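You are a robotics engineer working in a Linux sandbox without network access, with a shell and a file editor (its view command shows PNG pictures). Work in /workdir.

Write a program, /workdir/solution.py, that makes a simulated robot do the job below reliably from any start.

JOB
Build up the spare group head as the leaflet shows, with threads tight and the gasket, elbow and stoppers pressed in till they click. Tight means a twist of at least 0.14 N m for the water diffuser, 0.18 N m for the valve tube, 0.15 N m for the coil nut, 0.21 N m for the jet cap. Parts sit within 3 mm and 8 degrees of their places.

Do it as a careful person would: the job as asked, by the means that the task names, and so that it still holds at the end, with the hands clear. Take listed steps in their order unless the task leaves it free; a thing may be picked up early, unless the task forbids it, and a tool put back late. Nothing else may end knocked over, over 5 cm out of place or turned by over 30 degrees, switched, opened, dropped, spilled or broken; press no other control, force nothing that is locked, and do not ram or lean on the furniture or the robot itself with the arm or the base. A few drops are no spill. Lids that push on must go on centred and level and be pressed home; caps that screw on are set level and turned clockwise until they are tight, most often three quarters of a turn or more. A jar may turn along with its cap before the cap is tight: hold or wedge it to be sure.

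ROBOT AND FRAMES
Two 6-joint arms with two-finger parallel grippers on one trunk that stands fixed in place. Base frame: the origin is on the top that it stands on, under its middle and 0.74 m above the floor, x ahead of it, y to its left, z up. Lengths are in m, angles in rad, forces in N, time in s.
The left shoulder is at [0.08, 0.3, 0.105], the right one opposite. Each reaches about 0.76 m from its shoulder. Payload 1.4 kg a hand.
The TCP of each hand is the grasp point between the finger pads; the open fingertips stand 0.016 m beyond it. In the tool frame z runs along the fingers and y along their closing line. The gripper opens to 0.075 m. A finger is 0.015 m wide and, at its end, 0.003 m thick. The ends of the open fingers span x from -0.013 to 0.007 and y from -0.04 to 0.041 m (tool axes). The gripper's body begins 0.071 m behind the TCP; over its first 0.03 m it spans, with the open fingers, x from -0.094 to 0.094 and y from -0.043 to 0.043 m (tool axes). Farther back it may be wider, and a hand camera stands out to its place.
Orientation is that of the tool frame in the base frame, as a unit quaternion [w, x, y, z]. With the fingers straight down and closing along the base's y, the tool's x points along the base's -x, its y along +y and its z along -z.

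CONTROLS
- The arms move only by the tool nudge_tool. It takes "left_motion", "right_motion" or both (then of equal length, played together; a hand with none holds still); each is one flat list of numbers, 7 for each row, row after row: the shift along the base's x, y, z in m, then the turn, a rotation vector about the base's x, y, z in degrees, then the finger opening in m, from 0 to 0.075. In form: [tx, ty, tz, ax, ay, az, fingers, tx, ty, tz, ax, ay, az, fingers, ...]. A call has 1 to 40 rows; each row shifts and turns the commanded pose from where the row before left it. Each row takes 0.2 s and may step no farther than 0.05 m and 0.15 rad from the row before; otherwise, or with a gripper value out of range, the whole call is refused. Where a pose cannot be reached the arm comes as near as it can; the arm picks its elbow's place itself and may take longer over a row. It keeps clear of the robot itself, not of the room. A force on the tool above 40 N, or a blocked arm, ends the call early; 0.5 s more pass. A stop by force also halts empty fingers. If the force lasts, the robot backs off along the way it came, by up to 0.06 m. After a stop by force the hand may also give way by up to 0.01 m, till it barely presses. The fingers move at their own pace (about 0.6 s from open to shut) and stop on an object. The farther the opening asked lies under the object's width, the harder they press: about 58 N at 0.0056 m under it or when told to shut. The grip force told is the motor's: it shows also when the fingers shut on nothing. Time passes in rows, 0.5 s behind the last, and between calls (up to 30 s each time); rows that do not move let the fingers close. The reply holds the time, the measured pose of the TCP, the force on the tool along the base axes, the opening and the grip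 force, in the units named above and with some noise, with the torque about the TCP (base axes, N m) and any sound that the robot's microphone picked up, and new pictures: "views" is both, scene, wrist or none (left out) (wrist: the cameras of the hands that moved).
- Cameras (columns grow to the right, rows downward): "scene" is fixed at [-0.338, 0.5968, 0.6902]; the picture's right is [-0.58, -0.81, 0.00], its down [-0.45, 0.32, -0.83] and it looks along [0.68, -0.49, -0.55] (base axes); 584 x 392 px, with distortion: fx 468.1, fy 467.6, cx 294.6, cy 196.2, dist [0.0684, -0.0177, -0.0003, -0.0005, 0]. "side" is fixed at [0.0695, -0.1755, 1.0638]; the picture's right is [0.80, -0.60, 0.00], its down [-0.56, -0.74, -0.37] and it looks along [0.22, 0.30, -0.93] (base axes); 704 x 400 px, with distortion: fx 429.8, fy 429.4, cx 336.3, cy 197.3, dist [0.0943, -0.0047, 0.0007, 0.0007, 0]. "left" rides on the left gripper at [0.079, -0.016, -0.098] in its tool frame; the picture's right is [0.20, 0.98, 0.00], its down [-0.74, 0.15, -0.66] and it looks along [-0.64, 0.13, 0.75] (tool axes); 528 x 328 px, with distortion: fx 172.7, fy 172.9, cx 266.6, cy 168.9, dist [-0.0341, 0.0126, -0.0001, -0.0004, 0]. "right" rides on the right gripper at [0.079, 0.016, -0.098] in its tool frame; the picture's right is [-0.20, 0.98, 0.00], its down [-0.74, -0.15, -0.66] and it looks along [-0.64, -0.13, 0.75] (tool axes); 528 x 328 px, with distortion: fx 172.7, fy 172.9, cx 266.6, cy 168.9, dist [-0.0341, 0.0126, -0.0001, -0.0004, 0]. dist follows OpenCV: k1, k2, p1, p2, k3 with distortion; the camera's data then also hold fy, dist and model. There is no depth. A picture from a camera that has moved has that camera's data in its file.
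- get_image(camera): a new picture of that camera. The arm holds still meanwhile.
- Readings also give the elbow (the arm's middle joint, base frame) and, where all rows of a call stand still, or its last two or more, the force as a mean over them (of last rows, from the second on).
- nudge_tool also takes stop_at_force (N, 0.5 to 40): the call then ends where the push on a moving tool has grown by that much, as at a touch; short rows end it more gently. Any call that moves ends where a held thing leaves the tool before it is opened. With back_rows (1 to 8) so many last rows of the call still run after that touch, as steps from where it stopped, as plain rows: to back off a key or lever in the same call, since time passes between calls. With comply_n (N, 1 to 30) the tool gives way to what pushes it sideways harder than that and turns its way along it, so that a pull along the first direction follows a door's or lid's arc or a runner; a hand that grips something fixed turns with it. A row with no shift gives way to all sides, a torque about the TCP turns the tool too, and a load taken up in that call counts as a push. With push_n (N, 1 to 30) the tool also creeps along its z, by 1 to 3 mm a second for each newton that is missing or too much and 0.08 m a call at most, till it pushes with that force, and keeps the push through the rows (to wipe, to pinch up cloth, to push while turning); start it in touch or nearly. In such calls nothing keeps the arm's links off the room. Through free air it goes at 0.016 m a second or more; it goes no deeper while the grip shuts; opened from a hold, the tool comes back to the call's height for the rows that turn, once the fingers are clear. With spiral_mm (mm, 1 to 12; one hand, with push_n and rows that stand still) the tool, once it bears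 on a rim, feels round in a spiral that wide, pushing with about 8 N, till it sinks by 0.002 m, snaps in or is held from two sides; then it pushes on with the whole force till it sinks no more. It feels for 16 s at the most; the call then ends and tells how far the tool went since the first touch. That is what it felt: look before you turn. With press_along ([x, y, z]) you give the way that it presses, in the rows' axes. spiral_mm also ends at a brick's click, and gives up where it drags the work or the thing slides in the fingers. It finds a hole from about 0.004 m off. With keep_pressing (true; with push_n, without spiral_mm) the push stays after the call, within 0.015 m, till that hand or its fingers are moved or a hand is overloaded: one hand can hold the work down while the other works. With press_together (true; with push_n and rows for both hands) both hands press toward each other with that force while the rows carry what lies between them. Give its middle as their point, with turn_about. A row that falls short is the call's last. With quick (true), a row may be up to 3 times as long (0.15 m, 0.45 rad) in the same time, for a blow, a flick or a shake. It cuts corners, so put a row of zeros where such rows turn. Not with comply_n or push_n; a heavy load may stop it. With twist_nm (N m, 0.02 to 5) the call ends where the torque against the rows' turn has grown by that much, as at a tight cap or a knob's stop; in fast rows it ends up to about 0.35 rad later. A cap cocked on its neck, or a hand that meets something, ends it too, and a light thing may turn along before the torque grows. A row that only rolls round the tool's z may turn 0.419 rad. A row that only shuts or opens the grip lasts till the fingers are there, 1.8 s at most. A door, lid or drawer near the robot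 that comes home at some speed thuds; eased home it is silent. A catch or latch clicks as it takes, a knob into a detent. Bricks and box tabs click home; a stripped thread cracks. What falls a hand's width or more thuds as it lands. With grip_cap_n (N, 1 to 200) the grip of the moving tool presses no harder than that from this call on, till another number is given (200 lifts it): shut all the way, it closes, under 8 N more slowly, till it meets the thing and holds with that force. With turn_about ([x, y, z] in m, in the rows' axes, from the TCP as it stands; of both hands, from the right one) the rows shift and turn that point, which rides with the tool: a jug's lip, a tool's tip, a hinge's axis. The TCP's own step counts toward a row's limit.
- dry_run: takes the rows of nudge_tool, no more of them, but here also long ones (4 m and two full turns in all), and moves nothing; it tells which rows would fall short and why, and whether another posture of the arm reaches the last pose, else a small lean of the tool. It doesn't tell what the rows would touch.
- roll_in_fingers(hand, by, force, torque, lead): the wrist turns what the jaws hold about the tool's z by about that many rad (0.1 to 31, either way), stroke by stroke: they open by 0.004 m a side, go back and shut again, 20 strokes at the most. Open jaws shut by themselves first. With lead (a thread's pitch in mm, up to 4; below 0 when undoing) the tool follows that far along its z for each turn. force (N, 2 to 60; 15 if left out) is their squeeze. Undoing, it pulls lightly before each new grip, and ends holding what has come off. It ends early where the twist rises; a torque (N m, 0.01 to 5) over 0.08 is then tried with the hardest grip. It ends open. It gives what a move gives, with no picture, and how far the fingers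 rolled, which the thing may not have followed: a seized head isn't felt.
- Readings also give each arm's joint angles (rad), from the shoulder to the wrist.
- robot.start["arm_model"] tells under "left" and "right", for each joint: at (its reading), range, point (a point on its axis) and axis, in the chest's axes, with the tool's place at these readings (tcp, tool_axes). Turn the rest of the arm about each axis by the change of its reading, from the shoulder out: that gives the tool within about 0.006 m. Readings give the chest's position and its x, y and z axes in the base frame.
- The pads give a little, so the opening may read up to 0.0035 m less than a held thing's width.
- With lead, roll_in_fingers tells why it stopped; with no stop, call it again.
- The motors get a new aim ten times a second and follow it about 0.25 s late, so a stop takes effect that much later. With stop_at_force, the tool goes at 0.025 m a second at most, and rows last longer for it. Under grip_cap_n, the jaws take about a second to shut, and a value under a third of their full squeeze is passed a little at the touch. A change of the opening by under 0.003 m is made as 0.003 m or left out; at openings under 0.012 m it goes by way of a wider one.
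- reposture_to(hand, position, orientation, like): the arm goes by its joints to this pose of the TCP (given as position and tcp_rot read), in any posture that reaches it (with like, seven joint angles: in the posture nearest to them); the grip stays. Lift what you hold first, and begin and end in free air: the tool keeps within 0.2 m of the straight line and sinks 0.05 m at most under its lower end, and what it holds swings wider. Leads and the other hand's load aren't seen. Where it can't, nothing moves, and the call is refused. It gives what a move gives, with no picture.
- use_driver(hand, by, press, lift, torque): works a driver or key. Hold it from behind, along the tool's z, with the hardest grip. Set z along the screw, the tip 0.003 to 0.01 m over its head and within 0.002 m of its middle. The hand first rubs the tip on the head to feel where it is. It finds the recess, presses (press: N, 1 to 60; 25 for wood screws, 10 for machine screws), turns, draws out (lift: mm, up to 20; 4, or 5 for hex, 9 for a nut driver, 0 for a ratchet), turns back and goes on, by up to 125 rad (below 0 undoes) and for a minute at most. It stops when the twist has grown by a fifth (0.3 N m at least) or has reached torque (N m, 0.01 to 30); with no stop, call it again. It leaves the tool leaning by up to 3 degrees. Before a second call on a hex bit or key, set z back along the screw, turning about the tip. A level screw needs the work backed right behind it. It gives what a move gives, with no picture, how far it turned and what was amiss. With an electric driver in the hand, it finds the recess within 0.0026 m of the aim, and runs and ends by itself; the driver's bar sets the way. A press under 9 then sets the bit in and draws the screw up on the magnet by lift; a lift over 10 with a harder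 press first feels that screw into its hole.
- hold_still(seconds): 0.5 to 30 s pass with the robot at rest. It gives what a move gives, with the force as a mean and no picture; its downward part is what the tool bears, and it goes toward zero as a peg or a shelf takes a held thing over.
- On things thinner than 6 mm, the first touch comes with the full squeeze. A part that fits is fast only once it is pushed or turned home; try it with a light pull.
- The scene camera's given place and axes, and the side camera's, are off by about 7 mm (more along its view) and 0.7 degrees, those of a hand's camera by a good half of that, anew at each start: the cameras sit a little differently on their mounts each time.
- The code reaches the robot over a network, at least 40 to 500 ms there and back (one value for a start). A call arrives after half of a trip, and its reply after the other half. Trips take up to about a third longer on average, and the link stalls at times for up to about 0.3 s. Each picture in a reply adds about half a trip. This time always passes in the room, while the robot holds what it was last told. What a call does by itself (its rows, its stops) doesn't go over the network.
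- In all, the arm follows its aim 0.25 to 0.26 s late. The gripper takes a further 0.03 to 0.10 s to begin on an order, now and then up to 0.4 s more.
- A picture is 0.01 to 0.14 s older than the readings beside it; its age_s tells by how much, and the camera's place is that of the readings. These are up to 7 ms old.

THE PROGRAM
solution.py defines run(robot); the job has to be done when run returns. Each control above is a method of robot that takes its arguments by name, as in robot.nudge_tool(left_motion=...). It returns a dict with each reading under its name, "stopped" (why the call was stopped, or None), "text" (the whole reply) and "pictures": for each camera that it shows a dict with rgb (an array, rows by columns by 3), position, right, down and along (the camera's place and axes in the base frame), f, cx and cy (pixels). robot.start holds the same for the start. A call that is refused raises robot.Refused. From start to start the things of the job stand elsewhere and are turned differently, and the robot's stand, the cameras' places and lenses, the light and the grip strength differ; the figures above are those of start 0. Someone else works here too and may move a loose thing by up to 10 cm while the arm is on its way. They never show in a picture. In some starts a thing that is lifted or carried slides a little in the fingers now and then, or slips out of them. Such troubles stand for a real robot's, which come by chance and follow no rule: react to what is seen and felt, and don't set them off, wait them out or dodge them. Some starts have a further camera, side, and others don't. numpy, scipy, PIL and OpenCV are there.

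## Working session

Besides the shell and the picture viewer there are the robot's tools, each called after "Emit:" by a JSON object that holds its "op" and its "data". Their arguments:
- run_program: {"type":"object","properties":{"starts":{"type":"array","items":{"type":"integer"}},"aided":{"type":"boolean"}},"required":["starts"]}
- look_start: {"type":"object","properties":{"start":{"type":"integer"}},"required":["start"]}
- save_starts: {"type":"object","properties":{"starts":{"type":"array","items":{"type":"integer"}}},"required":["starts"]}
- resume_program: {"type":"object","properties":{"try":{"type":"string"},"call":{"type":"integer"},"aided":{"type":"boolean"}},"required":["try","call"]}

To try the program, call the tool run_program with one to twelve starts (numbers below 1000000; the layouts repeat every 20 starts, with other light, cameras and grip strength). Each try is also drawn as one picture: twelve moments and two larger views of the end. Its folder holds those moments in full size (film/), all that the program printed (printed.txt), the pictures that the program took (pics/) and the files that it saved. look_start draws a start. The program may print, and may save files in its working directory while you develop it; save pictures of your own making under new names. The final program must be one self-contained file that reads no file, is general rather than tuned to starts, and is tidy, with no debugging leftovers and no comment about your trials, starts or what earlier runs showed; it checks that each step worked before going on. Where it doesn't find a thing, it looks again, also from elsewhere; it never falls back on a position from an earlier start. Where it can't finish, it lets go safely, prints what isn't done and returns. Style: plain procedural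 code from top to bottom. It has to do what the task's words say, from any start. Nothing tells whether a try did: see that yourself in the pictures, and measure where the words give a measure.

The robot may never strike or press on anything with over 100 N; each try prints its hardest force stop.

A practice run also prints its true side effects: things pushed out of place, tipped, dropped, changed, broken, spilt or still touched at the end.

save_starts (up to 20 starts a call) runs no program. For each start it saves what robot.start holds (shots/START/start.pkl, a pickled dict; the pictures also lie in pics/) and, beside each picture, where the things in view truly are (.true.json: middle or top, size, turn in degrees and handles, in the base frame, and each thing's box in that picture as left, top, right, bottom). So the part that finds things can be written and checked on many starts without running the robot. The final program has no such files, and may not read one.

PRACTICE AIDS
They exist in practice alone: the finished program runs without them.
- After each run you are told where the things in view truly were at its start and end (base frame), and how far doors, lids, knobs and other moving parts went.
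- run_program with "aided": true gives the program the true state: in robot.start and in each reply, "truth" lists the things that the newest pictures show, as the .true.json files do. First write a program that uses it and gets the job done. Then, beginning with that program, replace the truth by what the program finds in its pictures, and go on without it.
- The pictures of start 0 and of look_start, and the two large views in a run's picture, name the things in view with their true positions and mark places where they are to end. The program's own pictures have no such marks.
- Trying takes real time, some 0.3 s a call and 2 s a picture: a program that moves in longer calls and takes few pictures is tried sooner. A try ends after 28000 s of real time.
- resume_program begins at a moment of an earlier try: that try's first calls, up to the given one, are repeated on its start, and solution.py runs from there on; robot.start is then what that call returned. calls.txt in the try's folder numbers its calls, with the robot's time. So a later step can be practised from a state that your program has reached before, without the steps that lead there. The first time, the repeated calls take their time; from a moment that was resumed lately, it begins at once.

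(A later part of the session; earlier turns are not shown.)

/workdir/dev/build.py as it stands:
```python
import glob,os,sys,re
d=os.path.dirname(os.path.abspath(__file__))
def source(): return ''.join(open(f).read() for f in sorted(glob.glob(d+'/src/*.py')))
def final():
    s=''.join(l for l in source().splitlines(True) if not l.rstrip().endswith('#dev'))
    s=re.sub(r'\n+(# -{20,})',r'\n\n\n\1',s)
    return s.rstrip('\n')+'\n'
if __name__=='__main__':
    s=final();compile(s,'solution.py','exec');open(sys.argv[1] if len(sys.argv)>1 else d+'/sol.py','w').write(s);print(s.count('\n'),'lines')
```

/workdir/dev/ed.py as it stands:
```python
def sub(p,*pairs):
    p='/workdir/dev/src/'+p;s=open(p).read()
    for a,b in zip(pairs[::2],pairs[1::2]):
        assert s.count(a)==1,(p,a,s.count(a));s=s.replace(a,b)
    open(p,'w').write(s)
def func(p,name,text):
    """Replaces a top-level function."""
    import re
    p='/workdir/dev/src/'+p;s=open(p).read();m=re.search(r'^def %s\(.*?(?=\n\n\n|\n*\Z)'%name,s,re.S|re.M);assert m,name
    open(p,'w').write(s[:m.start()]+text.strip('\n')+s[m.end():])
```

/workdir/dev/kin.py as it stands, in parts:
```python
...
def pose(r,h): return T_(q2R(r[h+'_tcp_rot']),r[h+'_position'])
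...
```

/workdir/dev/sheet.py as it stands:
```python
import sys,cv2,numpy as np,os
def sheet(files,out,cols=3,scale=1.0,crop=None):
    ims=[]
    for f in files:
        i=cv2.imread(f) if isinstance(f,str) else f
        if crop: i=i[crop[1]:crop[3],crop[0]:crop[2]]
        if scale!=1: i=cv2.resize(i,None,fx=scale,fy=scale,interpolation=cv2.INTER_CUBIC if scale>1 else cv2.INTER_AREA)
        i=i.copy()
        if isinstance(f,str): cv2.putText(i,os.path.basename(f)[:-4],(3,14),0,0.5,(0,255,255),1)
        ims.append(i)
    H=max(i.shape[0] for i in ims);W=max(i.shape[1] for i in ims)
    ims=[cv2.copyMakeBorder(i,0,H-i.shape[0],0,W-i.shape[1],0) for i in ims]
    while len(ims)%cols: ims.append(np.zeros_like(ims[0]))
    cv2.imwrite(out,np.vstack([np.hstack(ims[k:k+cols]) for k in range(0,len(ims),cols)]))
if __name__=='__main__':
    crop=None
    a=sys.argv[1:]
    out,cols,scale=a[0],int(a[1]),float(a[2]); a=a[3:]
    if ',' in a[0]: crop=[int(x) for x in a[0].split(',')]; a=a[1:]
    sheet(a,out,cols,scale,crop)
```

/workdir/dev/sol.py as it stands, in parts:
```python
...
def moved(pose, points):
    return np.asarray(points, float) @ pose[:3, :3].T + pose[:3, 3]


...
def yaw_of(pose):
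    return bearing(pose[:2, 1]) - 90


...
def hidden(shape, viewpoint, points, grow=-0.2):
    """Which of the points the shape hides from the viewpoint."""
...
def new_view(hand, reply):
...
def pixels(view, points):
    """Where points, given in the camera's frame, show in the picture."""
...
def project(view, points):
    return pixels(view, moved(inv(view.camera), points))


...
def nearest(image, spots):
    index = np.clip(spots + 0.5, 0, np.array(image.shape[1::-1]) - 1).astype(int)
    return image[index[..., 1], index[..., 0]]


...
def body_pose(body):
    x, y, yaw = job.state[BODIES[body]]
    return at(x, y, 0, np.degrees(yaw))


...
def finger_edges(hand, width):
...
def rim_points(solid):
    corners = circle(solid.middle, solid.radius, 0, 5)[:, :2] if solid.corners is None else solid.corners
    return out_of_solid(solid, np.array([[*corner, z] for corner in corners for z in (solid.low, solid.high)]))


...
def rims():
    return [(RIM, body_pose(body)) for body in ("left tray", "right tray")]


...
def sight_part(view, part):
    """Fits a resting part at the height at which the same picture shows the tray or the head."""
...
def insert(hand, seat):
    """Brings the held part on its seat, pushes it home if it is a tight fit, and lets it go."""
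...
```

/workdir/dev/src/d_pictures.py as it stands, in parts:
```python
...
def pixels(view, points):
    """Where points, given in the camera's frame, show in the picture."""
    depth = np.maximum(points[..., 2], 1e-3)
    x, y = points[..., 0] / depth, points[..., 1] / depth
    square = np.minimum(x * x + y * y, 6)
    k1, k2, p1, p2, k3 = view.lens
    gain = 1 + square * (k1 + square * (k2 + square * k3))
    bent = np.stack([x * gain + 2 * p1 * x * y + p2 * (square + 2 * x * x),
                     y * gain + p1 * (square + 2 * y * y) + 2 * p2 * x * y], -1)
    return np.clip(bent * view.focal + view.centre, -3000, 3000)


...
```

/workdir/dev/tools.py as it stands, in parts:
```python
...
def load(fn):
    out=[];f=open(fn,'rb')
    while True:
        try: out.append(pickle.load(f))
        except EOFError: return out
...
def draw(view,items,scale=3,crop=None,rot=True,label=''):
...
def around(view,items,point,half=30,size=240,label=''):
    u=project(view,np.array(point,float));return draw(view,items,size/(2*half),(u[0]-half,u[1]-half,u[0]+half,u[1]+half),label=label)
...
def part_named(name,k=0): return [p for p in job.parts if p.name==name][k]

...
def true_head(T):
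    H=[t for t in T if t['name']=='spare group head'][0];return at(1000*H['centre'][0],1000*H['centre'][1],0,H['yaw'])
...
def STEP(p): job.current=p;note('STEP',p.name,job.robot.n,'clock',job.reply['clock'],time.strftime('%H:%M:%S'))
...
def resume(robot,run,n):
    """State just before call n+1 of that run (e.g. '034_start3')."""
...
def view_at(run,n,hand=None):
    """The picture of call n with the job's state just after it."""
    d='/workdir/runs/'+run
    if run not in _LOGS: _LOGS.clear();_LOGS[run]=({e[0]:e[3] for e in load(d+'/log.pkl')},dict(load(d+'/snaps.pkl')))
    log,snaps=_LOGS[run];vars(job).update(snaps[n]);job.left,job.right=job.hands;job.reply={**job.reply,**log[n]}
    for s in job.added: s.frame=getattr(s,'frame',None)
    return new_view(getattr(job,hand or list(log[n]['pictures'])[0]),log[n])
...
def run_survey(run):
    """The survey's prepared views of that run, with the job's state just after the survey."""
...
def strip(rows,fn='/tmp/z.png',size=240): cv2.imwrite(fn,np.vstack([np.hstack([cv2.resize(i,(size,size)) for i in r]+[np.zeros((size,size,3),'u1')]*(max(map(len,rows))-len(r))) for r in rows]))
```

Emit:
{"op": "run_program", "data": {"starts": [62,57,59,63,56,60,44,47], "aided": true}}

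```text
start 62: the program ran to its end; ended at 1647 s after 813 calls; force stops 0; side effects: none; picture: runs/052_start62/film.png
truly, at the start (base frame, m): spare group head middle [0.297, 0.043, 0.028], turned 75.0 degrees; shower cup middle [0.244, 0.375, 0.016], turned -87.0 degrees; valve seal middle [0.239, 0.297, 0.02], turned -87.0 degrees; valve plunger middle [0.351, 0.321, 0.02], turned 59.0 degrees; solenoid coil middle [0.352, 0.269, 0.024], turned -87.0 degrees; coil washer middle [0.246, -0.167, 0.019], turned -90.0 degrees; flow jet middle [0.285, -0.271, 0.017], turned 148.0 degrees; jet strainer middle [0.301, -0.23, 0.017], turned -90.0 degrees; copper ring middle [0.356, -0.23, 0.019], turned -90.0 degrees; water diffuser middle [0.245, 0.241, 0.012], turned -87.0 degrees; blue gasket middle [0.335, 0.376, 0.01], turned -87.0 degrees; valve tube middle [0.3, 0.241, 0.041], turned -87.0 degrees; coil nut middle [0.301, -0.167, 0.011], turned -90.0 degrees; drain elbow middle [0.358, -0.167, 0.017], turned -90.0 degrees; jet cap middle [0.245, -0.339, 0.019], turned 119.0 degrees; red stopper middle [0.238, -0.254, 0.016], turned -29.0 degrees
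truly, at the end (base frame, m): spare group head middle [0.298, 0.043, 0.028], turned 75.0 degrees; shower cup middle [0.278, -0.027, 0.05], turned -112.0 degrees; valve seal middle [0.3, 0.051, 0.049], turned -133.0 degrees; valve plunger middle [0.3, 0.051, 0.062], turned 133.0 degrees; solenoid coil middle [0.304, 0.049, 0.079], turned 72.0 degrees; coil washer middle [0.3, 0.051, 0.098], turned -78.0 degrees; flow jet middle [0.314, 0.105, 0.051], turned -155.0 degrees; jet strainer middle [0.315, 0.105, 0.059], turned -77.0 degrees; copper ring middle [0.315, 0.104, 0.049], turned -50.0 degrees; water diffuser middle [0.279, -0.026, 0.05], turned -102.0 degrees; blue gasket middle [0.279, -0.026, 0.046], turned -174.0 degrees; valve tube middle [0.3, 0.051, 0.085], turned -88.0 degrees; coil nut middle [0.3, 0.051, 0.103], turned -74.0 degrees; drain elbow middle [0.293, 0.052, 0.121], turned 76.0 degrees; jet cap middle [0.314, 0.105, 0.063], turned -100.0 degrees; red stopper middle [0.295, 0.157, 0.047], turned 48.0 degrees
The group head is built up.

start 57: the program ran to its end; ended at 2357 s after 1056 calls; force stops 0; side effects: none; picture: runs/052_start57/film.png
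truly, at the start (base frame, m): spare group head middle [0.225, -0.005, 0.028], turned 0.0 degrees; shower cup middle [0.253, 0.287, 0.016], turned -90.0 degrees; valve seal middle [0.243, 0.21, 0.02], turned -90.0 degrees; valve plunger middle [0.352, 0.217, 0.02], turned -175.0 degrees; solenoid coil middle [0.354, 0.175, 0.024], turned -90.0 degrees; coil washer middle [0.246, -0.267, 0.019], turned -90.0 degrees; flow jet middle [0.321, -0.41, 0.017], turned -136.0 degrees; jet strainer middle [0.278, -0.359, 0.017], turned -163.0 degrees; copper ring middle [0.356, -0.33, 0.019], turned -90.0 degrees; water diffuser middle [0.246, 0.153, 0.012], turned -90.0 degrees; blue gasket middle [0.343, 0.283, 0.01], turned -90.0 degrees; valve tube middle [0.301, 0.15, 0.041], turned -90.0 degrees; coil nut middle [0.301, -0.267, 0.011], turned -90.0 degrees; drain elbow middle [0.358, -0.267, 0.017], turned -90.0 degrees; jet cap middle [0.352, -0.483, 0.013], turned -77.0 degrees; red stopper middle [0.281, -0.49, 0.01], turned -29.0 degrees
truly, at the end (base frame, m): spare group head middle [0.225, -0.005, 0.028], turned 0.0 degrees; shower cup middle [0.153, -0.005, 0.05], turned -162.0 degrees; valve seal middle [0.233, -0.005, 0.049], turned -125.0 degrees; valve plunger middle [0.233, -0.005, 0.062], turned 152.0 degrees; solenoid coil middle [0.233, -0.01, 0.079], turned -7.0 degrees; coil washer middle [0.234, -0.005, 0.098], turned -65.0 degrees; flow jet middle [0.289, -0.005, 0.051], turned -7.0 degrees; copper ring middle [0.29, -0.005, 0.049], turned -145.0 degrees; water diffuser middle [0.153, -0.005, 0.05], turned -151.0 degrees; blue gasket middle [0.153, -0.005, 0.046], turned 147.0 degrees; valve tube middle [0.233, -0.005, 0.085], turned -101.0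 degrees; coil nut middle [0.233, -0.005, 0.103], turned -63.0 degrees; drain elbow middle [0.233, 0.002, 0.121], turned 2.0 degrees; jet cap middle [0.289, -0.005, 0.063], turned 30.0 degrees; red stopper middle [0.334, -0.036, 0.047], turned 97.0 degrees; red stopper middle [0.334, 0.028, 0.047], turned -22.0 degrees
The group head is built up.

start 59: the program ran to its end; ended at 1401 s after 765 calls; force stops 0; side effects: none; picture: runs/052_start59/film.png
truly, at the start (base frame, m): spare group head middle [0.223, 0.086, 0.028], turned 149.0 degrees; shower cup middle [0.25, 0.425, 0.016], turned -87.0 degrees; valve seal middle [0.244, 0.348, 0.02], turned -87.0 degrees; valve plunger middle [0.261, 0.501, 0.014], turned 60.0 degrees; solenoid coil middle [0.356, 0.319, 0.024], turned -87.0 degrees; coil washer middle [0.246, -0.117, 0.019], turned -90.0 degrees; flow jet middle [0.232, -0.277, 0.012], turned 174.0 degrees; jet strainer middle [0.287, -0.218, 0.017], turned 151.0 degrees; copper ring middle [0.356, -0.18, 0.019], turned -90.0 degrees; water diffuser middle [0.25, 0.291, 0.012], turned -87.0 degrees; blue gasket middle [0.34, 0.426, 0.01], turned -87.0 degrees; valve tube middle [0.305, 0.291, 0.041], turned -87.0 degrees; coil nut middle [0.301, -0.117, 0.011], turned -90.0 degrees; drain elbow middle [0.358, -0.117, 0.017], turned -90.0 degrees; jet cap middle [0.282, -0.345, 0.013], turned 12.0 degrees; red stopper middle [0.327, -0.294, 0.016], turned -173.0 degrees
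truly, at the end (base frame, m): spare group head middle [0.223, 0.086, 0.028], turned 149.0 degrees; shower cup middle [0.285, 0.048, 0.05], turned -169.0 degrees; valve seal middle [0.216, 0.09, 0.049], turned -160.0 degrees; valve plunger middle [0.216, 0.09, 0.062], turned -36.0 degrees; solenoid coil middle [0.22, 0.095, 0.079], turned 145.0 degrees; coil washer middle [0.217, 0.091, 0.098], turned -84.0 degrees; flow jet middle [0.168, 0.119, 0.051], turned 177.0 degrees; jet strainer middle [0.169, 0.119, 0.059], turned -150.0 degrees; copper ring middle [0.168, 0.119, 0.049], turned 144.0 degrees; water diffuser middle [0.284, 0.048, 0.05], turned -139.0 degrees; blue gasket middle [0.284, 0.048, 0.046], turned -170.0 degrees; valve tube middle [0.216, 0.09, 0.085], turned -80.0 degrees; coil nut middle [0.216, 0.09, 0.103], turned -89.0 degrees; drain elbow middle [0.213, 0.084, 0.121], turned 149.0 degrees; jet cap middle [0.168, 0.119, 0.063], turned 102.0 degrees; red stopper middle [0.147, 0.17, 0.047], turned -90.0 degrees
The group head is built up.

start 63: the program ran to its end; ended at 2505 s after 1202 calls; force stops 2, the hardest at 42 N; side effects: none; picture: runs/052_start63/film.png
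truly, at the start (base frame, m): spare group head middle [0.241, 0.018, 0.028], turned 163.0 degrees; shower cup middle [0.253, 0.387, 0.016], turned -90.0 degrees; valve seal middle [0.243, 0.31, 0.02], turned -90.0 degrees; valve plunger middle [0.313, 0.454, 0.014], turned 104.0 degrees; solenoid coil middle [0.354, 0.275, 0.024], turned -90.0 degrees; coil washer middle [0.246, -0.167, 0.019], turned -90.0 degrees; flow jet middle [0.343, -0.391, 0.011], turned 156.0 degrees; jet strainer middle [0.313, -0.296, 0.017], turned -94.0 degrees; copper ring middle [0.356, -0.23, 0.019], turned -90.0 degrees; water diffuser middle [0.246, 0.253, 0.012], turned -90.0 degrees; blue gasket middle [0.343, 0.383, 0.01], turned -90.0 degrees; valve tube middle [0.301, 0.25, 0.041], turned -90.0 degrees; coil nut middle [0.301, -0.167, 0.011], turned -90.0 degrees; drain elbow middle [0.358, -0.167, 0.017], turned -90.0 degrees; jet cap middle [0.269, -0.265, 0.019], turned 82.0 degrees; red stopper middle [0.249, -0.335, 0.016], turned 177.0 degrees
truly, at the end (base frame, m): spare group head middle [0.241, 0.018, 0.028], turned 163.0 degrees; shower cup middle [0.309, -0.004, 0.05], turned -167.0 degrees; valve seal middle [0.233, 0.02, 0.049], turned -150.0 degrees; valve plunger middle [0.233, 0.021, 0.062], turned -23.0 degrees; solenoid coil middle [0.236, 0.025, 0.079], turned 159.0 degrees; coil washer middle [0.234, 0.021, 0.098], turned -77.0 degrees; copper ring middle [0.18, 0.037, 0.049], turned -152.0 degrees; water diffuser middle [0.31, -0.004, 0.05], turned -125.0 degrees; blue gasket middle [0.31, -0.004, 0.046], turned 84.0 degrees; valve tube middle [0.233, 0.02, 0.085], turned -97.0 degrees; coil nut middle [0.233, 0.02, 0.103], turned -69.0 degrees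; drain elbow middle [0.231, 0.014, 0.121], turned 165.0 degrees; jet cap middle [0.18, 0.037, 0.063], turned 157.0 degrees; red stopper middle [0.127, 0.02, 0.047], turned -89.0 degrees; red stopper middle [0.146, 0.081, 0.047], turned 97.0 degrees; red napkin middle [0.264, -0.533, 0.018], its own corners [[0.197, -0.45, 0.005], [0.176, -0.61, 0.005], [0.356, -0.594, 0.005], [0.324, -0.449, 0.005]], 33% lying open
The group head is built up.

start 56: the program ran to its end; ended at 2399 s after 956 calls; force stops 0; side effects: none; picture: runs/052_start56/film.png
truly, at the start (base frame, m): spare group head middle [0.243, 0.049, 0.028], turned 141.0 degrees; shower cup middle [0.25, 0.407, 0.016], turned -60.0 degrees; valve seal middle [0.243, 0.31, 0.02], turned -90.0 degrees; valve plunger middle [0.3, 0.284, 0.02], turned -135.0 degrees; solenoid coil middle [0.354, 0.275, 0.024], turned -90.0 degrees; coil washer middle [0.246, -0.167, 0.019], turned -90.0 degrees; flow jet middle [0.362, -0.385, 0.006], turned -3.0 degrees; jet strainer middle [0.266, -0.311, 0.017], turned 78.0 degrees; copper ring middle [0.356, -0.23, 0.019], turned -90.0 degrees; water diffuser middle [0.246, 0.253, 0.012], turned -90.0 degrees; blue gasket middle [0.349, 0.4, 0.01], turned -107.0 degrees; valve tube middle [0.301, 0.25, 0.041], turned -90.0 degrees; coil nut middle [0.301, -0.167, 0.011], turned -90.0 degrees; drain elbow middle [0.358, -0.167, 0.017], turned -90.0 degrees; jet cap middle [0.322, -0.394, 0.013], turned 81.0 degrees; red stopper middle [0.263, -0.39, 0.01], turned 174.0 degrees
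truly, at the end (base frame, m): spare group head middle [0.243, 0.049, 0.028], turned 141.0 degrees; shower cup middle [0.299, 0.004, 0.05], turned -172.0 degrees; valve seal middle [0.236, 0.054, 0.049], turned -141.0 degrees; valve plunger middle [0.237, 0.054, 0.062], turned 136.0 degrees; solenoid coil middle [0.24, 0.057, 0.079], turned 138.0 degrees; coil washer middle [0.237, 0.054, 0.098], turned -61.0 degrees; flow jet middle [0.192, 0.089, 0.051], turned 171.0 degrees; copper ring middle [0.193, 0.089, 0.049], turned -42.0 degrees; water diffuser middle [0.299, 0.004, 0.05], turned -125.0 degrees; blue gasket middle [0.299, 0.004, 0.046], turned -176.0 degrees; valve tube middle [0.237, 0.054, 0.085], turned -90.0 degrees; coil nut middle [0.237, 0.054, 0.103], turned -66.0 degrees; drain elbow middle [0.233, 0.048, 0.121], turned 144.0 degrees; jet cap middle [0.193, 0.089, 0.063], turned -142.0 degrees; red stopper middle [0.178, 0.142, 0.047], turned -89.0 degrees; red stopper middle [0.138, 0.092, 0.047], turned -40.0 degrees
The group head is built up.

start 60: the program ran to its end; ended at 1484 s after 733 calls; force stops 0; side effects: none; picture: runs/052_start60/film.png
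truly, at the start (base frame, m): spare group head middle [0.276, 0.053, 0.028], turned -164.0 degrees; shower cup middle [0.253, 0.437, 0.016], turned -90.0 degrees; valve seal middle [0.243, 0.36, 0.02], turned -90.0 degrees; valve plunger middle [0.298, 0.504, 0.014], turned 43.0 degrees; solenoid coil middle [0.354, 0.325, 0.024], turned -90.0 degrees; coil washer middle [0.246, -0.117, 0.019], turned -90.0 degrees; flow jet middle [0.286, -0.18, 0.017], turned 25.0 degrees; jet strainer middle [0.315, -0.344, 0.011], turned 28.0 degrees; copper ring middle [0.356, -0.18, 0.019], turned -90.0 degrees; water diffuser middle [0.246, 0.303, 0.012], turned -90.0 degrees; blue gasket middle [0.343, 0.433, 0.01], turned -90.0 degrees; valve tube middle [0.301, 0.3, 0.041], turned -90.0 degrees; coil nut middle [0.301, -0.117, 0.011], turned -90.0 degrees; drain elbow middle [0.358, -0.117, 0.017], turned -90.0 degrees; jet cap middle [0.365, -0.236, 0.019], turned 144.0 degrees; red stopper middle [0.272, -0.241, 0.016], turned -131.0 degrees
truly, at the end (base frame, m): spare group head middle [0.276, 0.053, 0.028], turned -164.0 degrees; shower cup middle [0.345, 0.073, 0.05], turned 126.0 degrees; valve plunger middle [0.268, 0.05, 0.062], turned -51.0 degrees; solenoid coil middle [0.268, 0.057, 0.079], turned -168.0 degrees; coil washer middle [0.269, 0.051, 0.098], turned -132.0 degrees; copper ring middle [0.215, 0.036, 0.049], turned -145.0 degrees; water diffuser middle [0.345, 0.073, 0.05], turned 166.0 degrees; blue gasket middle [0.345, 0.073, 0.046], turned -95.0 degrees; valve tube middle [0.268, 0.051, 0.085], turned 146.0 degrees; coil nut middle [0.268, 0.051, 0.103], turned -92.0 degrees; drain elbow middle [0.27, 0.044, 0.121], turned -163.0 degrees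; jet cap middle [0.214, 0.035, 0.063], turned 59.0 degrees; red stopper middle [0.162, 0.054, 0.047], turned -63.0 degrees; red stopper middle [0.18, -0.008, 0.047], turned 65.0 degrees; red napkin middle [0.264, -0.483, 0.018], its own corners [[0.197, -0.4, 0.005], [0.176, -0.56, 0.005], [0.356, -0.544, 0.005], [0.324, -0.399, 0.005]], 33% lying open; linen basket middle [0.266, -0.485, 0.018], turned -90.0 degrees
The group head is built up.

start 44: the program ran to its end; ended at 1393 s after 784 calls; force stops 0; side effects: none; picture: runs/052_start44/film.png
truly, at the start (base frame, m): spare group head middle [0.275, 0.087, 0.028], turned 16.0 degrees; shower cup middle [0.253, 0.487, 0.016], turned -90.0 degrees; valve seal middle [0.243, 0.41, 0.02], turned -90.0 degrees; valve plunger middle [0.284, 0.383, 0.02], turned -69.0 degrees; solenoid coil middle [0.354, 0.375, 0.024], turned -90.0 degrees; coil washer middle [0.246, -0.067, 0.019], turned -90.0 degrees; flow jet middle [0.306, -0.27, 0.011], turned -170.0 degrees; jet strainer middle [0.234, -0.245, 0.017], turned -2.0 degrees; copper ring middle [0.356, -0.13, 0.019], turned -90.0 degrees; water diffuser middle [0.246, 0.353, 0.012], turned -90.0 degrees; blue gasket middle [0.348, 0.465, 0.01], turned 81.0 degrees; valve tube middle [0.301, 0.35, 0.041], turned -90.0 degrees; coil nut middle [0.301, -0.067, 0.011], turned -90.0 degrees; drain elbow middle [0.358, -0.067, 0.017], turned -90.0 degrees; jet cap middle [0.353, -0.203, 0.019], turned -90.0 degrees; red stopper middle [0.312, -0.224, 0.016], turned 121.0 degrees
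truly, at the end (base frame, m): spare group head middle [0.275, 0.087, 0.028], turned 16.0 degrees; shower cup middle [0.206, 0.067, 0.05], turned 174.0 degrees; valve seal middle [0.283, 0.089, 0.049], turned -167.0 degrees; valve plunger middle [0.283, 0.089, 0.062], turned -135.0 degrees; solenoid coil middle [0.284, 0.084, 0.079], turned 9.0 degrees; coil washer middle [0.283, 0.09, 0.098], turned -78.0 degrees; jet strainer middle [0.336, 0.105, 0.059], turned 63.0 degrees; copper ring middle [0.337, 0.105, 0.049], turned -81.0 degrees; water diffuser middle [0.206, 0.067, 0.05], turned -146.0 degrees; blue gasket middle [0.206, 0.067, 0.046], turned -35.0 degrees; valve tube middle [0.283, 0.089, 0.085], turned 156.0 degrees; coil nut middle [0.283, 0.089, 0.103], turned -86.0 degrees; drain elbow middle [0.282, 0.096, 0.121], turned 9.0 degrees; jet cap middle [0.337, 0.105, 0.063], turned -39.0 degrees; red stopper middle [0.371, 0.148, 0.047], turned 167.0 degrees; red stopper middle [0.389, 0.087, 0.047], turned -37.0 degrees
The group head is built up.

start 47: the program ran to its end; ended at 1712 s after 451 calls; force stops 0; side effects: none; picture: runs/052_start47/film.png
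truly, at the start (base frame, m): spare group head middle [0.261, 0.023, 0.028], turned -113.0 degrees; shower cup middle [0.253, 0.387, 0.016], turned -90.0 degrees; valve seal middle [0.243, 0.31, 0.02], turned -90.0 degrees; valve plunger middle [0.34, 0.312, 0.02], turned 177.0 degrees; solenoid coil middle [0.354, 0.275, 0.024], turned -90.0 degrees; coil washer middle [0.246, -0.167, 0.019], turned -90.0 degrees; flow jet middle [0.293, -0.271, 0.017], turned -172.0 degrees; jet strainer middle [0.328, -0.342, 0.017], turned 161.0 degrees; copper ring middle [0.356, -0.23, 0.019], turned -90.0 degrees; water diffuser middle [0.246, 0.253, 0.012], turned -90.0 degrees; blue gasket middle [0.343, 0.383, 0.01], turned -90.0 degrees; valve tube middle [0.301, 0.25, 0.041], turned -90.0 degrees; coil nut middle [0.301, -0.167, 0.011], turned -90.0 degrees; drain elbow middle [0.358, -0.167, 0.017], turned -90.0 degrees; jet cap middle [0.353, -0.303, 0.019], turned -90.0 degrees; red stopper middle [0.259, -0.241, 0.016], turned -112.0 degrees
truly, at the end (base frame, m): spare group head middle [0.261, 0.023, 0.028], turned -113.0 degrees; shower cup middle [0.289, 0.09, 0.05], turned -154.0 degrees; valve seal middle [0.243, 0.31, 0.02], turned -90.0 degrees; valve plunger middle [0.34, 0.312, 0.02], turned 177.0 degrees; solenoid coil middle [0.354, 0.275, 0.024], turned -90.0 degrees; coil washer middle [0.246, -0.167, 0.019], turned -90.0 degrees; flow jet middle [0.293, -0.271, 0.017], turned -172.0 degrees; jet strainer middle [0.328, -0.342, 0.017], turned 161.0 degrees; copper ring middle [0.356, -0.23, 0.019], turned -90.0 degrees; water diffuser middle [0.289, 0.089, 0.05], turned -123.0 degrees; blue gasket middle [0.289, 0.089, 0.046], turned 126.0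 degrees; valve tube middle [0.301, 0.25, 0.041], turned -90.0 degrees; coil nut middle [0.301, -0.167, 0.011], turned -90.0 degrees; drain elbow middle [0.358, -0.167, 0.017], turned -90.0 degrees; jet cap middle [0.353, -0.303, 0.019], turned -90.0 degrees; red stopper middle [0.259, -0.241, 0.016], turned -112.0 degrees
Stopped because the flow jet is nowhere to be seen. Not fitted: flow jet, jet strainer, copper ring, jet cap, valve seal, valve plunger, valve tube, solenoid coil, coil washer, coil nut, drain elbow, red stopper, red stopper.
```

```bash
cd /workdir; cat > dev/tr.sh <<'EOF'
#!/bin/bash
# troubles and oddities of a batch: dev/tr.sh 052
for d in /workdir/runs/$1_*; do echo "== $(basename $d) $(tail -1 $d/notes.txt | cut -c1-60)"; grep -E "^(STEP|TROUBLE|FAILED|  head moved|  found again| plan.*\[)|leant|passed its|out of reach" $d/notes.txt | awk '/^STEP/{s=$2" "$3;next}{print s": "$0}' | cut -c1-${W:-170}; done
EOF
chmod +x dev/tr.sh; dev/tr.sh 052
```

```text
== 052_start44 END 784 1393.4 []
blue gasket: TROUBLE 127 the fingers missed the blue gasket <174.4 343.2 z6-15 y65 t0>
== 052_start47 END 451 1711.8 ['flow jet', 'jet strainer', 'copper ring', '
flow jet: TROUBLE 147 the flow jet is not where it was <258.1 144.3 z6-28 y-59 t0>
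flow jet: TROUBLE 192 the flow jet is nowhere to be seen <258.1 144.3 z6-28 y-59 t0>
flow jet: TROUBLE 233 the flow jet is nowhere to be seen <258.1 144.3 z6-28 y-59 t0>
flow jet: TROUBLE 278 the flow jet is nowhere to be seen <258.1 144.3 z6-28 y-59 t0>
flow jet: TROUBLE 320 the flow jet is nowhere to be seen <258.1 144.3 z6-28 y-59 t0>
flow jet: TROUBLE 361 the flow jet is nowhere to be seen <258.1 144.3 z6-28 y-59 t0>
flow jet: TROUBLE 402 the flow jet is nowhere to be seen <258.1 144.3 z6-28 y-59 t0>
flow jet: TROUBLE 447 the flow jet is nowhere to be seen <258.1 144.3 z6-28 y-59 t0>
== 052_start56 END 956 2398.6 []
flow jet:  plan 155 right cost 39.2 lean 90 [151.43  10.91   5.19]
flow jet: TROUBLE 158 the flow jet is not where it was <-365.6 262.4 z-3-14 y-144 t90>
flow jet:  plan 215 right cost 39.9 lean 90 [ 149.67 -161.      4.97]
flow jet: TROUBLE 294 the flow jet does not go on <64.7 -0.4 z40-63 y66 t3>
flow jet: TROUBLE 316 the flow jet does not go on <63.7 -2.4 z47-71 y64 t10>
copper ring: TROUBLE 427 the fingers missed the copper ring <-263.7 142.9 z18-20 y130 t0>
== 052_start57 END 1056 2357.0 []
jet cap: TROUBLE 319 stopped in row 3 (right hand): the held thing left the tool; the commanded pose is now the measured one <129.0 -480.0 z0-26 y-85 t0>
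jet cap: TROUBLE 400 the fingers missed the jet cap <-6.0 -136.0 z0-26 y-176 t180>
jet cap: TROUBLE 405 the jet cap has fallen off <-6.0 -136.0 z0-26 y-176 t180>
jet cap:  plan 411 right cost 48.3 lean 152 [ 187.85 -150.     21.78]
valve tube: TROUBLE 655 stopped in row 5 (left hand): the held thing left the tool; the commanded pose is now the measured one <74.0 156.0 z7-76 y-90 t0>
solenoid coil:  plan 780 left cost 14.0 lean 15 [ 299.97 -125.07   -1.28]
== 052_start59 END 765 1400.6 []
blue gasket: TROUBLE 114 the blue gasket is not where it was <122.0 -311.7 z6-15 y124 t0>
== 052_start60 END 733 1483.7 []
valve seal: TROUBLE 342 the valve seal does not go on <5.6 1.5 z61-65 y1 t1>
valve plunger: TROUBLE 398 the valve plunger is not where it was <-145.5 -427.5 z0-28 y-153 t0>
== 052_start62 END 813 1646.4 []
drain elbow:  plan 677 right cost 10.8 lean 20 [150.    25.01   0.13]
red stopper: TROUBLE 753 the red stopper does not go on <116.0 26.9 z44-64 y-28 t1>
== 052_start63 END 1202 2505.1 []
copper ring: TROUBLE 229 the copper ring has tipped in the fingers <63.2 -1.6 z50-61 y47 t13>
red stopper:  plan 769 right cost 56.6 lean 146 [ 158.71 -178.17   15.28]
red stopper:   #826 nudge_tool: left hand out of reach, approached as far as the arm can: row 9 (row 9: the arm would meet the other arm; short by 0.004 m and 0.105 rad)
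red stopper: TROUBLE 826 the left arm fell short <109.6 31.4 z37-57 y108 t0>
red stopper:   #828 nudge_tool: left hand out of reach, approached as far as the arm can: row 1 (row 1: the arm would meet the other arm; short by 0.008 m and 0.0 rad)
red stopper:   #830 nudge_tool: left hand out of reach, approached as far as the arm can: row 1 (row 1: the arm would meet the other arm; short by 0.008 m and 0.0 rad)
red stopper:   #832 nudge_tool: left hand out of reach, approached as far as the arm can: row 1 (row 1: the arm would meet the other arm; short by 0.008 m and 0.0 rad)
red stopper:   #833 nudge_tool: left hand out of reach, approached as far as the arm can: row 1 (row 1: the arm would meet the other arm; short by 0.002 m and 0.105 rad)
red stopper: TROUBLE 833 the left arm fell short <109.6 31.4 z37-57 y108 t0>
red stopper:   #835 nudge_tool: left hand out of reach, approached as far as the arm can: row 1 (row 1: the arm would meet the other arm; short by 0.009 m and 0.0 rad)
red stopper:   #837 nudge_tool: left hand out of reach, approached as far as the arm can: row 1 (row 1: the arm would meet the other arm; short by 0.008 m and 0.0 rad)
red stopper:   #839 nudge_tool: left hand out of reach, approached as far as the arm can: row 1 (row 1: the arm would meet the other arm; short by 0.008 m and 0.0 rad)
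red stopper: TROUBLE 884 the fingers missed the red stopper <109.6 31.4 z37-57 y108 t0>
red stopper:  plan 891 left cost 56.4 lean 140 [279.64 166.97  15.28]
red stopper:  plan 920 left cost 45.7 lean 100 [308.03 119.03   8.09]
red stopper:  plan 947 left cost 57.4 lean 140 [279.64 166.97  15.28]
red stopper:  plan 974 right cost 43.6 lean 100 [308.05  94.07   8.39]
red stopper: TROUBLE 984 the fingers missed the red stopper <109.6 31.4 z37-57 y108 t0>
red stopper:  plan 991 right cost 43.3 lean 100 [307.83  93.78   8.44]
red stopper:   #1077 nudge_tool: stopped in row 3 (left hand): the force on the tool passed its limit at 41 N (the readings are from after the stop); the commanded pose i
red stopper: TROUBLE 1077 stopped in row 3 (left hand): the force on the tool passed its limit at 41 N (the readings are from after the stop); the commanded pose is now t
red stopper:   #1106 nudge_tool: stopped in row 3 (left hand): the force on the tool passed its limit at 42 N (the readings are from after the stop); the commanded pose i
red stopper: TROUBLE 1106 stopped in row 3 (left hand): the force on the tool passed its limit at 42 N (the readings are from after the stop); the commanded pose is now t
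red stopper:  plan 1121 left cost 59.8 lean 140 [254.64 166.97  15.28]
```

```bash
cd /workdir; grep -E "found flow jet" runs/052_start47/notes.txt | head -3; awk "/STEP flow jet/{f=1;print;next} /^STEP/{f=0} f" runs/052_start47/notes.txt | grep -vE "  low [0-9]|^   obs" | cut -c1-150 | head -24; cat > dev/t59.py <<'EOF'
import sys; sys.path.insert(0,'/workdir/dev')
from tools import *
run='052_start47'
log=load('/workdir/runs/'+run+'/log.pkl')
ns=[e[0] for e in log if 143<e[0]<156 and e[3]['pictures']];print(ns)
views=[view_at(run,n) for n in ns]
H=at(261,23,0,-113);G=body_pose('head')@inv(H);p=moved(G,[293,-271,17]);print(p)
strip([[around(v,[],p,40,280,str(n)) for n,v in zip(ns,views)][:6]],size=280)
EOF
python dev/t59.py
```

```text
  found flow jet [ 294. -275.   18.] tilt 0 merit 0.64
STEP flow jet 144 clock 304.6 23:18:47
 plan 144 right cost 0.2 lean 0 direct
  pick m0.00 n0 err [-11.  -15.2   0. ] yaw 175 tilt 0.0/0
TROUBLE 147 the flow jet is not where it was <258.1 144.3 z6-28 y-59 t0>
  candidate [ 298. -187.   11.] 0.26 <258.1 144.3 z6-28 y-59 t0>
  candidate [ 293. -193.   11.] 0.22 <258.1 144.3 z6-28 y-59 t0>
  candidate [ 301. -184.    6.] 0.21 <258.1 144.3 z6-28 y-59 t0>
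  candidate None 0.36 <258.1 144.3 z6-28 y-59 t0>
  candidate [ 431. -281.    5.] 0.29 <258.1 144.3 z6-28 y-59 t0>
  candidate [ 436. -221.    0.] 0.27 <258.1 144.3 z6-28 y-59 t0>
  candidate None 0.36 <258.1 144.3 z6-28 y-59 t0>
  candidate [434. -84.  -0.] 0.30 <258.1 144.3 z6-28 y-59 t0>
  candidate [ 290. -284.    6.] 0.29 <258.1 144.3 z6-28 y-59 t0>
TROUBLE 192 the flow jet is nowhere to be seen <258.1 144.3 z6-28 y-59 t0>
  candidate [ 300. -180.    6.] 0.22 <258.1 144.3 z6-28 y-59 t0>
  candidate [ 300. -180.    6.] 0.22 <258.1 144.3 z6-28 y-59 t0>
  candidate [ 294. -191.   11.] 0.22 <258.1 144.3 z6-28 y-59 t0>
  candidate [ 430. -271.    5.] 0.25 <258.1 144.3 z6-28 y-59 t0>
  candidate [ 444. -199.   22.] 0.23 <258.1 144.3 z6-28 y-59 t0>
  candidate [ 433. -224.    5.] 0.23 <258.1 144.3 z6-28 y-59 t0>
  candidate None 0.36 <258.1 144.3 z6-28 y-59 t0>
  candidate [435. -84.  -0.] 0.29 <258.1 144.3 z6-28 y-59 t0>
  candidate [ 291. -284.    6.] 0.28 <258.1 144.3 z6-28 y-59 t0>
TROUBLE 233 the flow jet is nowhere to be seen <258.1 144.3 z6-28 y-59 t0>
[147, 151, 152, 153, 154, 155]
[ 295.03 -270.65   17.  ]
```

View /tmp/z.png

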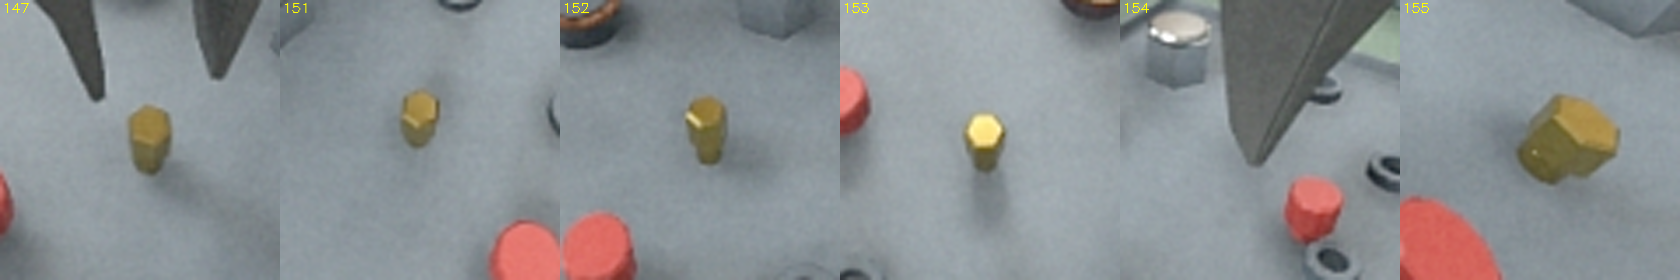

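```bash
cd /workdir; grep -E "^  found" runs/052_start47/notes.txt | head -18; cat > dev/t60.py <<'EOF'
import sys; sys.path.insert(0,'/workdir/dev')
from tools import *
views,T=run_survey(sys.argv[1]);G=body_pose('head')@inv(true_head(T))
for t in T:
    if t['name'] in SHAPES: print(t['name'],moved(G,1000*np.array(t['centre'])).round(),t['tilt'])
EOF
python dev/t60.py 052_start47
```

```text
  found blue gasket [348. 386.   9.] tilt 0 merit 0.97
  found shower cup [258. 390.  16.] tilt 0 merit 0.78
  found solenoid coil [363. 276.  24.] tilt 0 merit 0.69
  found valve seal [247. 313.  20.] tilt 0 merit 0.98
  found red stopper [ 255. -389.   10.] tilt 0 merit 0.93
  found red stopper [ 261. -244.   16.] tilt 0 merit 0.91
  found coil washer [ 248. -170.   19.] tilt 0 merit 0.85
  found water diffuser [249. 255.  12.] tilt 0 merit 0.78
  found copper ring [ 358. -233.   19.] tilt 0 merit 0.73
  found coil nut [ 302. -171.   11.] tilt 0 merit 0.72
  found valve tube [305. 252.  41.] tilt 0 merit 0.52
  found drain elbow [ 353. -170.   17.] tilt 0 merit 0.67
  found jet strainer [ 329. -346.   17.] tilt 0 merit 0.57
  found flow jet [ 294. -275.   18.] tilt 0 merit 0.64
  found valve plunger [344. 314.  20.] tilt 0 merit 0.61
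shower cup [257. 387.  16.] 0
valve seal [246. 310.  20.] 0
valve plunger [343. 312.  20.] 0
solenoid coil [357. 275.  24.] 0
coil washer [ 249. -167.   19.] 0
flow jet [ 295. -271.   17.] 0
jet strainer [ 330. -342.   17.] 0
copper ring [ 358. -230.   19.] 0
water diffuser [249. 253.  12.] 0
blue gasket [347. 383.  10.] 0
valve tube [304. 250.  41.] 0
coil nut [ 304. -167.   11.] 0
drain elbow [ 361. -167.   17.] 0
jet cap [ 355. -303.   19.] 0
red stopper [ 261. -241.   16.] 0
```

```bash
cd /workdir; awk "/STEP flow jet/{f=1;print;next} /^STEP/{f=0} f" runs/052_start47/notes.txt | cut -c1-150 | head -12; cat > dev/t59.py <<'EOF'
import sys; sys.path.insert(0,'/workdir/dev')
from tools import *
run='052_start47'
resume(None,run,146);part=part_named('flow jet');P=part.pose;print(P.round(2))
log={e[0]:e[3] for e in load('/workdir/runs/'+run+'/log.pkl')}
job.reply={**job.reply,**log[147]};v=new_view(job.right,log[147])
pts=moved(P,rim_points(SHAPES['flow jet'][0]))
for p in job.parts:
    if p.pose is not None and p is not part:
        h=hidden(SHAPES[p.name],(inv(p.pose)@v.camera)[:3,3],moved(inv(p.pose),pts),1).mean()
        if h: print(p.name,h,p.pose[:3,3])
for s,q in rims(): print(hidden(s,(inv(q)@v.camera)[:3,3],moved(inv(q),pts),1).mean(),q[:3,3],yaw_of(q))
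print(nearest(v.free,project(v,pts)).mean())
f=sight_part(v,part);print(f.match,f.count,f.pose[:3,3])
im=draw(v,[(SHAPES[p.name],p.pose) for p in job.parts if p.pose is not None and p.pose[1,3]<0],2);cv2.imwrite('/tmp/z.png',im)
EOF
python dev/t59.py
```

```text
STEP flow jet 144 clock 304.6 23:18:47
 plan 144 right cost 0.2 lean 0 direct
   obs head m0.48 n455 [-1.  -1.3  0.1 -0.3  0.1 -0.1] chi 2
  pick m0.00 n0 err [-11.  -15.2   0. ] yaw 175 tilt 0.0/0
TROUBLE 147 the flow jet is not where it was <258.1 144.3 z6-28 y-59 t0>
   obs right tray m0.66 n53 [-1.2  1.1 -0.   0.2  0.4 -0.2] chi 2
  candidate [ 298. -187.   11.] 0.26 <258.1 144.3 z6-28 y-59 t0>
  candidate [ 293. -193.   11.] 0.22 <258.1 144.3 z6-28 y-59 t0>
  candidate [ 301. -184.    6.] 0.21 <258.1 144.3 z6-28 y-59 t0>
   obs head m0.45 n672 [0.5 1.4 1.2 0.3 0.3 0. ] chi 3
   obs right tray m0.78 n81 [ 0.5 -0.1  0.1 -0.1 -0.1 -0. ] chi 0
   obs right tray m0.73 n49 [-0.3  0.3  0.1  0.1  0.2 -0.1] chi 0
[[   0.99   -0.13    0.    294.29]
 [   0.13    0.99    0.   -274.84]
 [  -0.     -0.      1.      6.53]
 [   0.      0.      0.      1.  ]]
0.0 [305.36 327.51   0.  ] -0.5833234877683822
0.0 [ 302.03 -248.63    0.  ] -0.14423632949610976
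0.0
   obs head m0.48 n455 [-1.  -1.3  0.1 -0.3  0.1 -0.1] chi 2
0.0 0.0 [ 281.96 -286.21    6.03]
```

View /tmp/z.png

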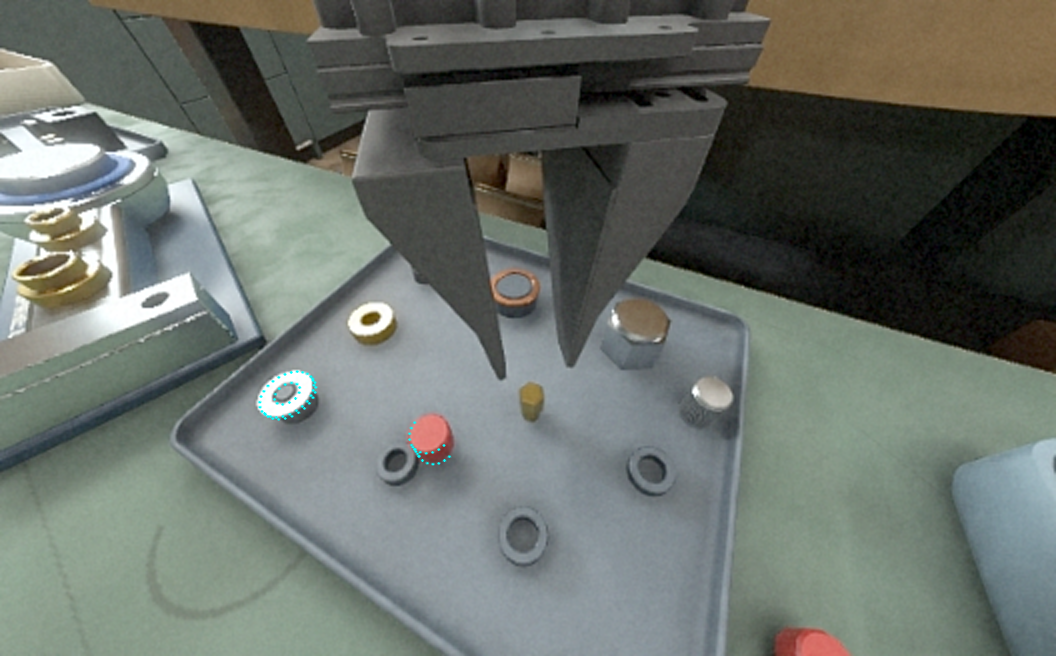

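```bash
cd /workdir; cat >> dev/t59.py <<'EOF'
print('mount',job.state[job.right.mount][:3],np.degrees(job.state[job.right.mount][3:]),job.state[job.left.mount][:3],v.lens,v.focal)
print(moved(inv(v.mount),GRIPPER_HULL).round(1));print(pixels(v,moved(inv(v.mount),GRIPPER_HULL)).round())
for hull in FINGER_HULLS: print(pixels(v,moved(inv(v.mount),np.add(hull,[0,v.width/2,0]))).round().tolist())
v.image=v.image*(0.4+0.6*v.free[...,None])
im=draw(v,[pixels(v,moved(inv(v.mount),finger_edges(v.hand,v.width)[:,:3]))],1.5);cv2.imwrite('/tmp/z.png',im)
EOF
python dev/t59.py | tail -22
```

```text
0.0
   obs head m0.48 n455 [-1.  -1.3  0.1 -0.3  0.1 -0.1] chi 2
0.0 0.0 [ 281.96 -286.21    6.03]
mount [ 4.11  2.33 10.17] [0.13 0.16 0.08] [3.67 2.31 4.14] [-0.03  0.01 -0.   -0.    0.  ] [172.7 172.9]
[[-45.7 113.1 139.3]
 [-45.5 165.5  78.8]
 [ 75.7  93.9 123.1]
 [ 75.9 146.3  62.7]
 [-66.4  37.7  73.8]
 [-66.1  90.1  13.3]
 [ 55.1  18.5  57.6]
 [ 55.3  70.9  -2.8]]
[[  211.   307.]
 [  154.   576.]
 [  370.   298.]
 [  527.   673.]
 [  115.   255.]
 [ -806.  1632.]
 [  428.   223.]
 [-3000. -3000.]]
[[274.0, 139.0], [279.0, 138.0], [275.0, 143.0], [277.0, 157.0], [281.0, 156.0], [288.0, 160.0], [276.0, 162.0]]
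[[276.0, 162.0], [288.0, 160.0], [277.0, 157.0], [281.0, 156.0], [352.0, 227.0], [370.0, 263.0], [283.0, 270.0], [291.0, 237.0], [303.0, 304.0], [336.0, 291.0]]
```

View /tmp/z.png

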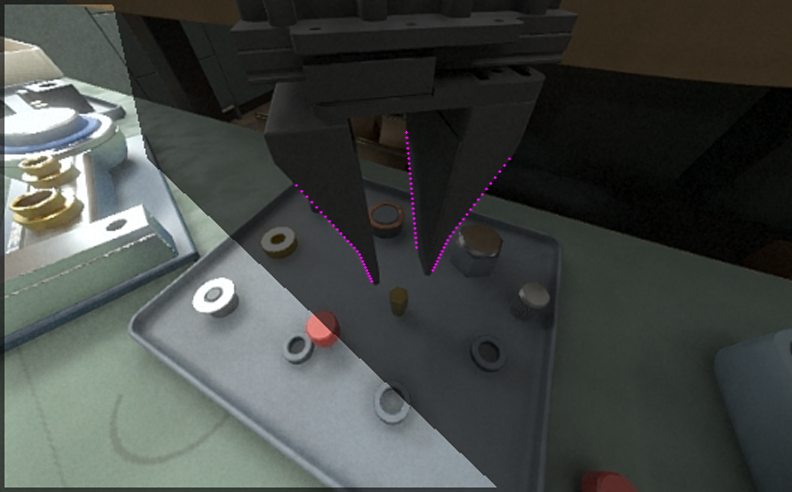

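```bash
cd /workdir; python - <<'EOF'
import sys; sys.path.insert(0,'/workdir/dev')
from ed import *
sub('d_pictures.py','depth = np.maximum(points[..., 2], 1e-3)','depth = np.maximum(points[..., 2], 1e-3 + 0.2 * np.hypot(points[..., 0], points[..., 1]))')
EOF
python dev/t59.py | tail -12 | head -10; cat > dev/t61.py <<'EOF'
import sys; sys.path.insert(0,'/workdir/dev')
from tools import *
M=[];E=[]
for d in sorted(glob.glob('/workdir/runs/04[4-9]_*')+glob.glob('/workdir/runs/052_*')):
    try:
        f=open(d+'/snaps.pkl','rb');last=None
        for i in range(120): last=pickle.load(f)
    except Exception: pass
    if last is None: continue
    s=last[1]['state'];M+=[s[10:16],s[26:32]];E+=[s[:10],s[16:26]]
M=np.array(M);E=np.array(E);M[:,3:]*=57.3;E[:,:6]*=57.3
for A in(M,E): print(len(A),'\nmean',A.mean(0),'\nstd',A.std(0),'\nmin',A.min(0),'\nmax',A.max(0))
EOF
python dev/t61.py
```

```text
 [ 55.1  18.5  57.6]
 [ 55.3  70.9  -2.8]]
[[ 211.  307.]
 [ 154.  576.]
 [ 370.  298.]
 [ 527.  672.]
 [ 114.  255.]
 [-373. 1040.]
 [ 428.  223.]
 [ 928. 1018.]]
60 
mean [ 0.32  0.15 -0.43 -0.11  0.06  0.03] 
std [2.14 2.36 4.36 0.18 0.19 0.19] 
min [-4.91 -5.22 -9.39 -0.46 -0.57 -0.42] 
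max [ 4.21  4.74 10.2   0.54  0.49  0.4 ]
60 
mean [-0.05  0.39  0.52 -0.09 -0.02  0.2   0.04  0.07 -1.11 -1.99] 
std [1.12 0.27 0.6  1.61 1.24 2.52 0.65 2.45 0.99 0.96] 
min [-2.34 -0.13 -1.16 -4.42 -2.96 -7.06 -1.7  -3.34 -3.52 -4.18] 
max [2.54 0.97 1.4  2.88 2.22 5.   1.37 4.02 0.67 0.49]
```

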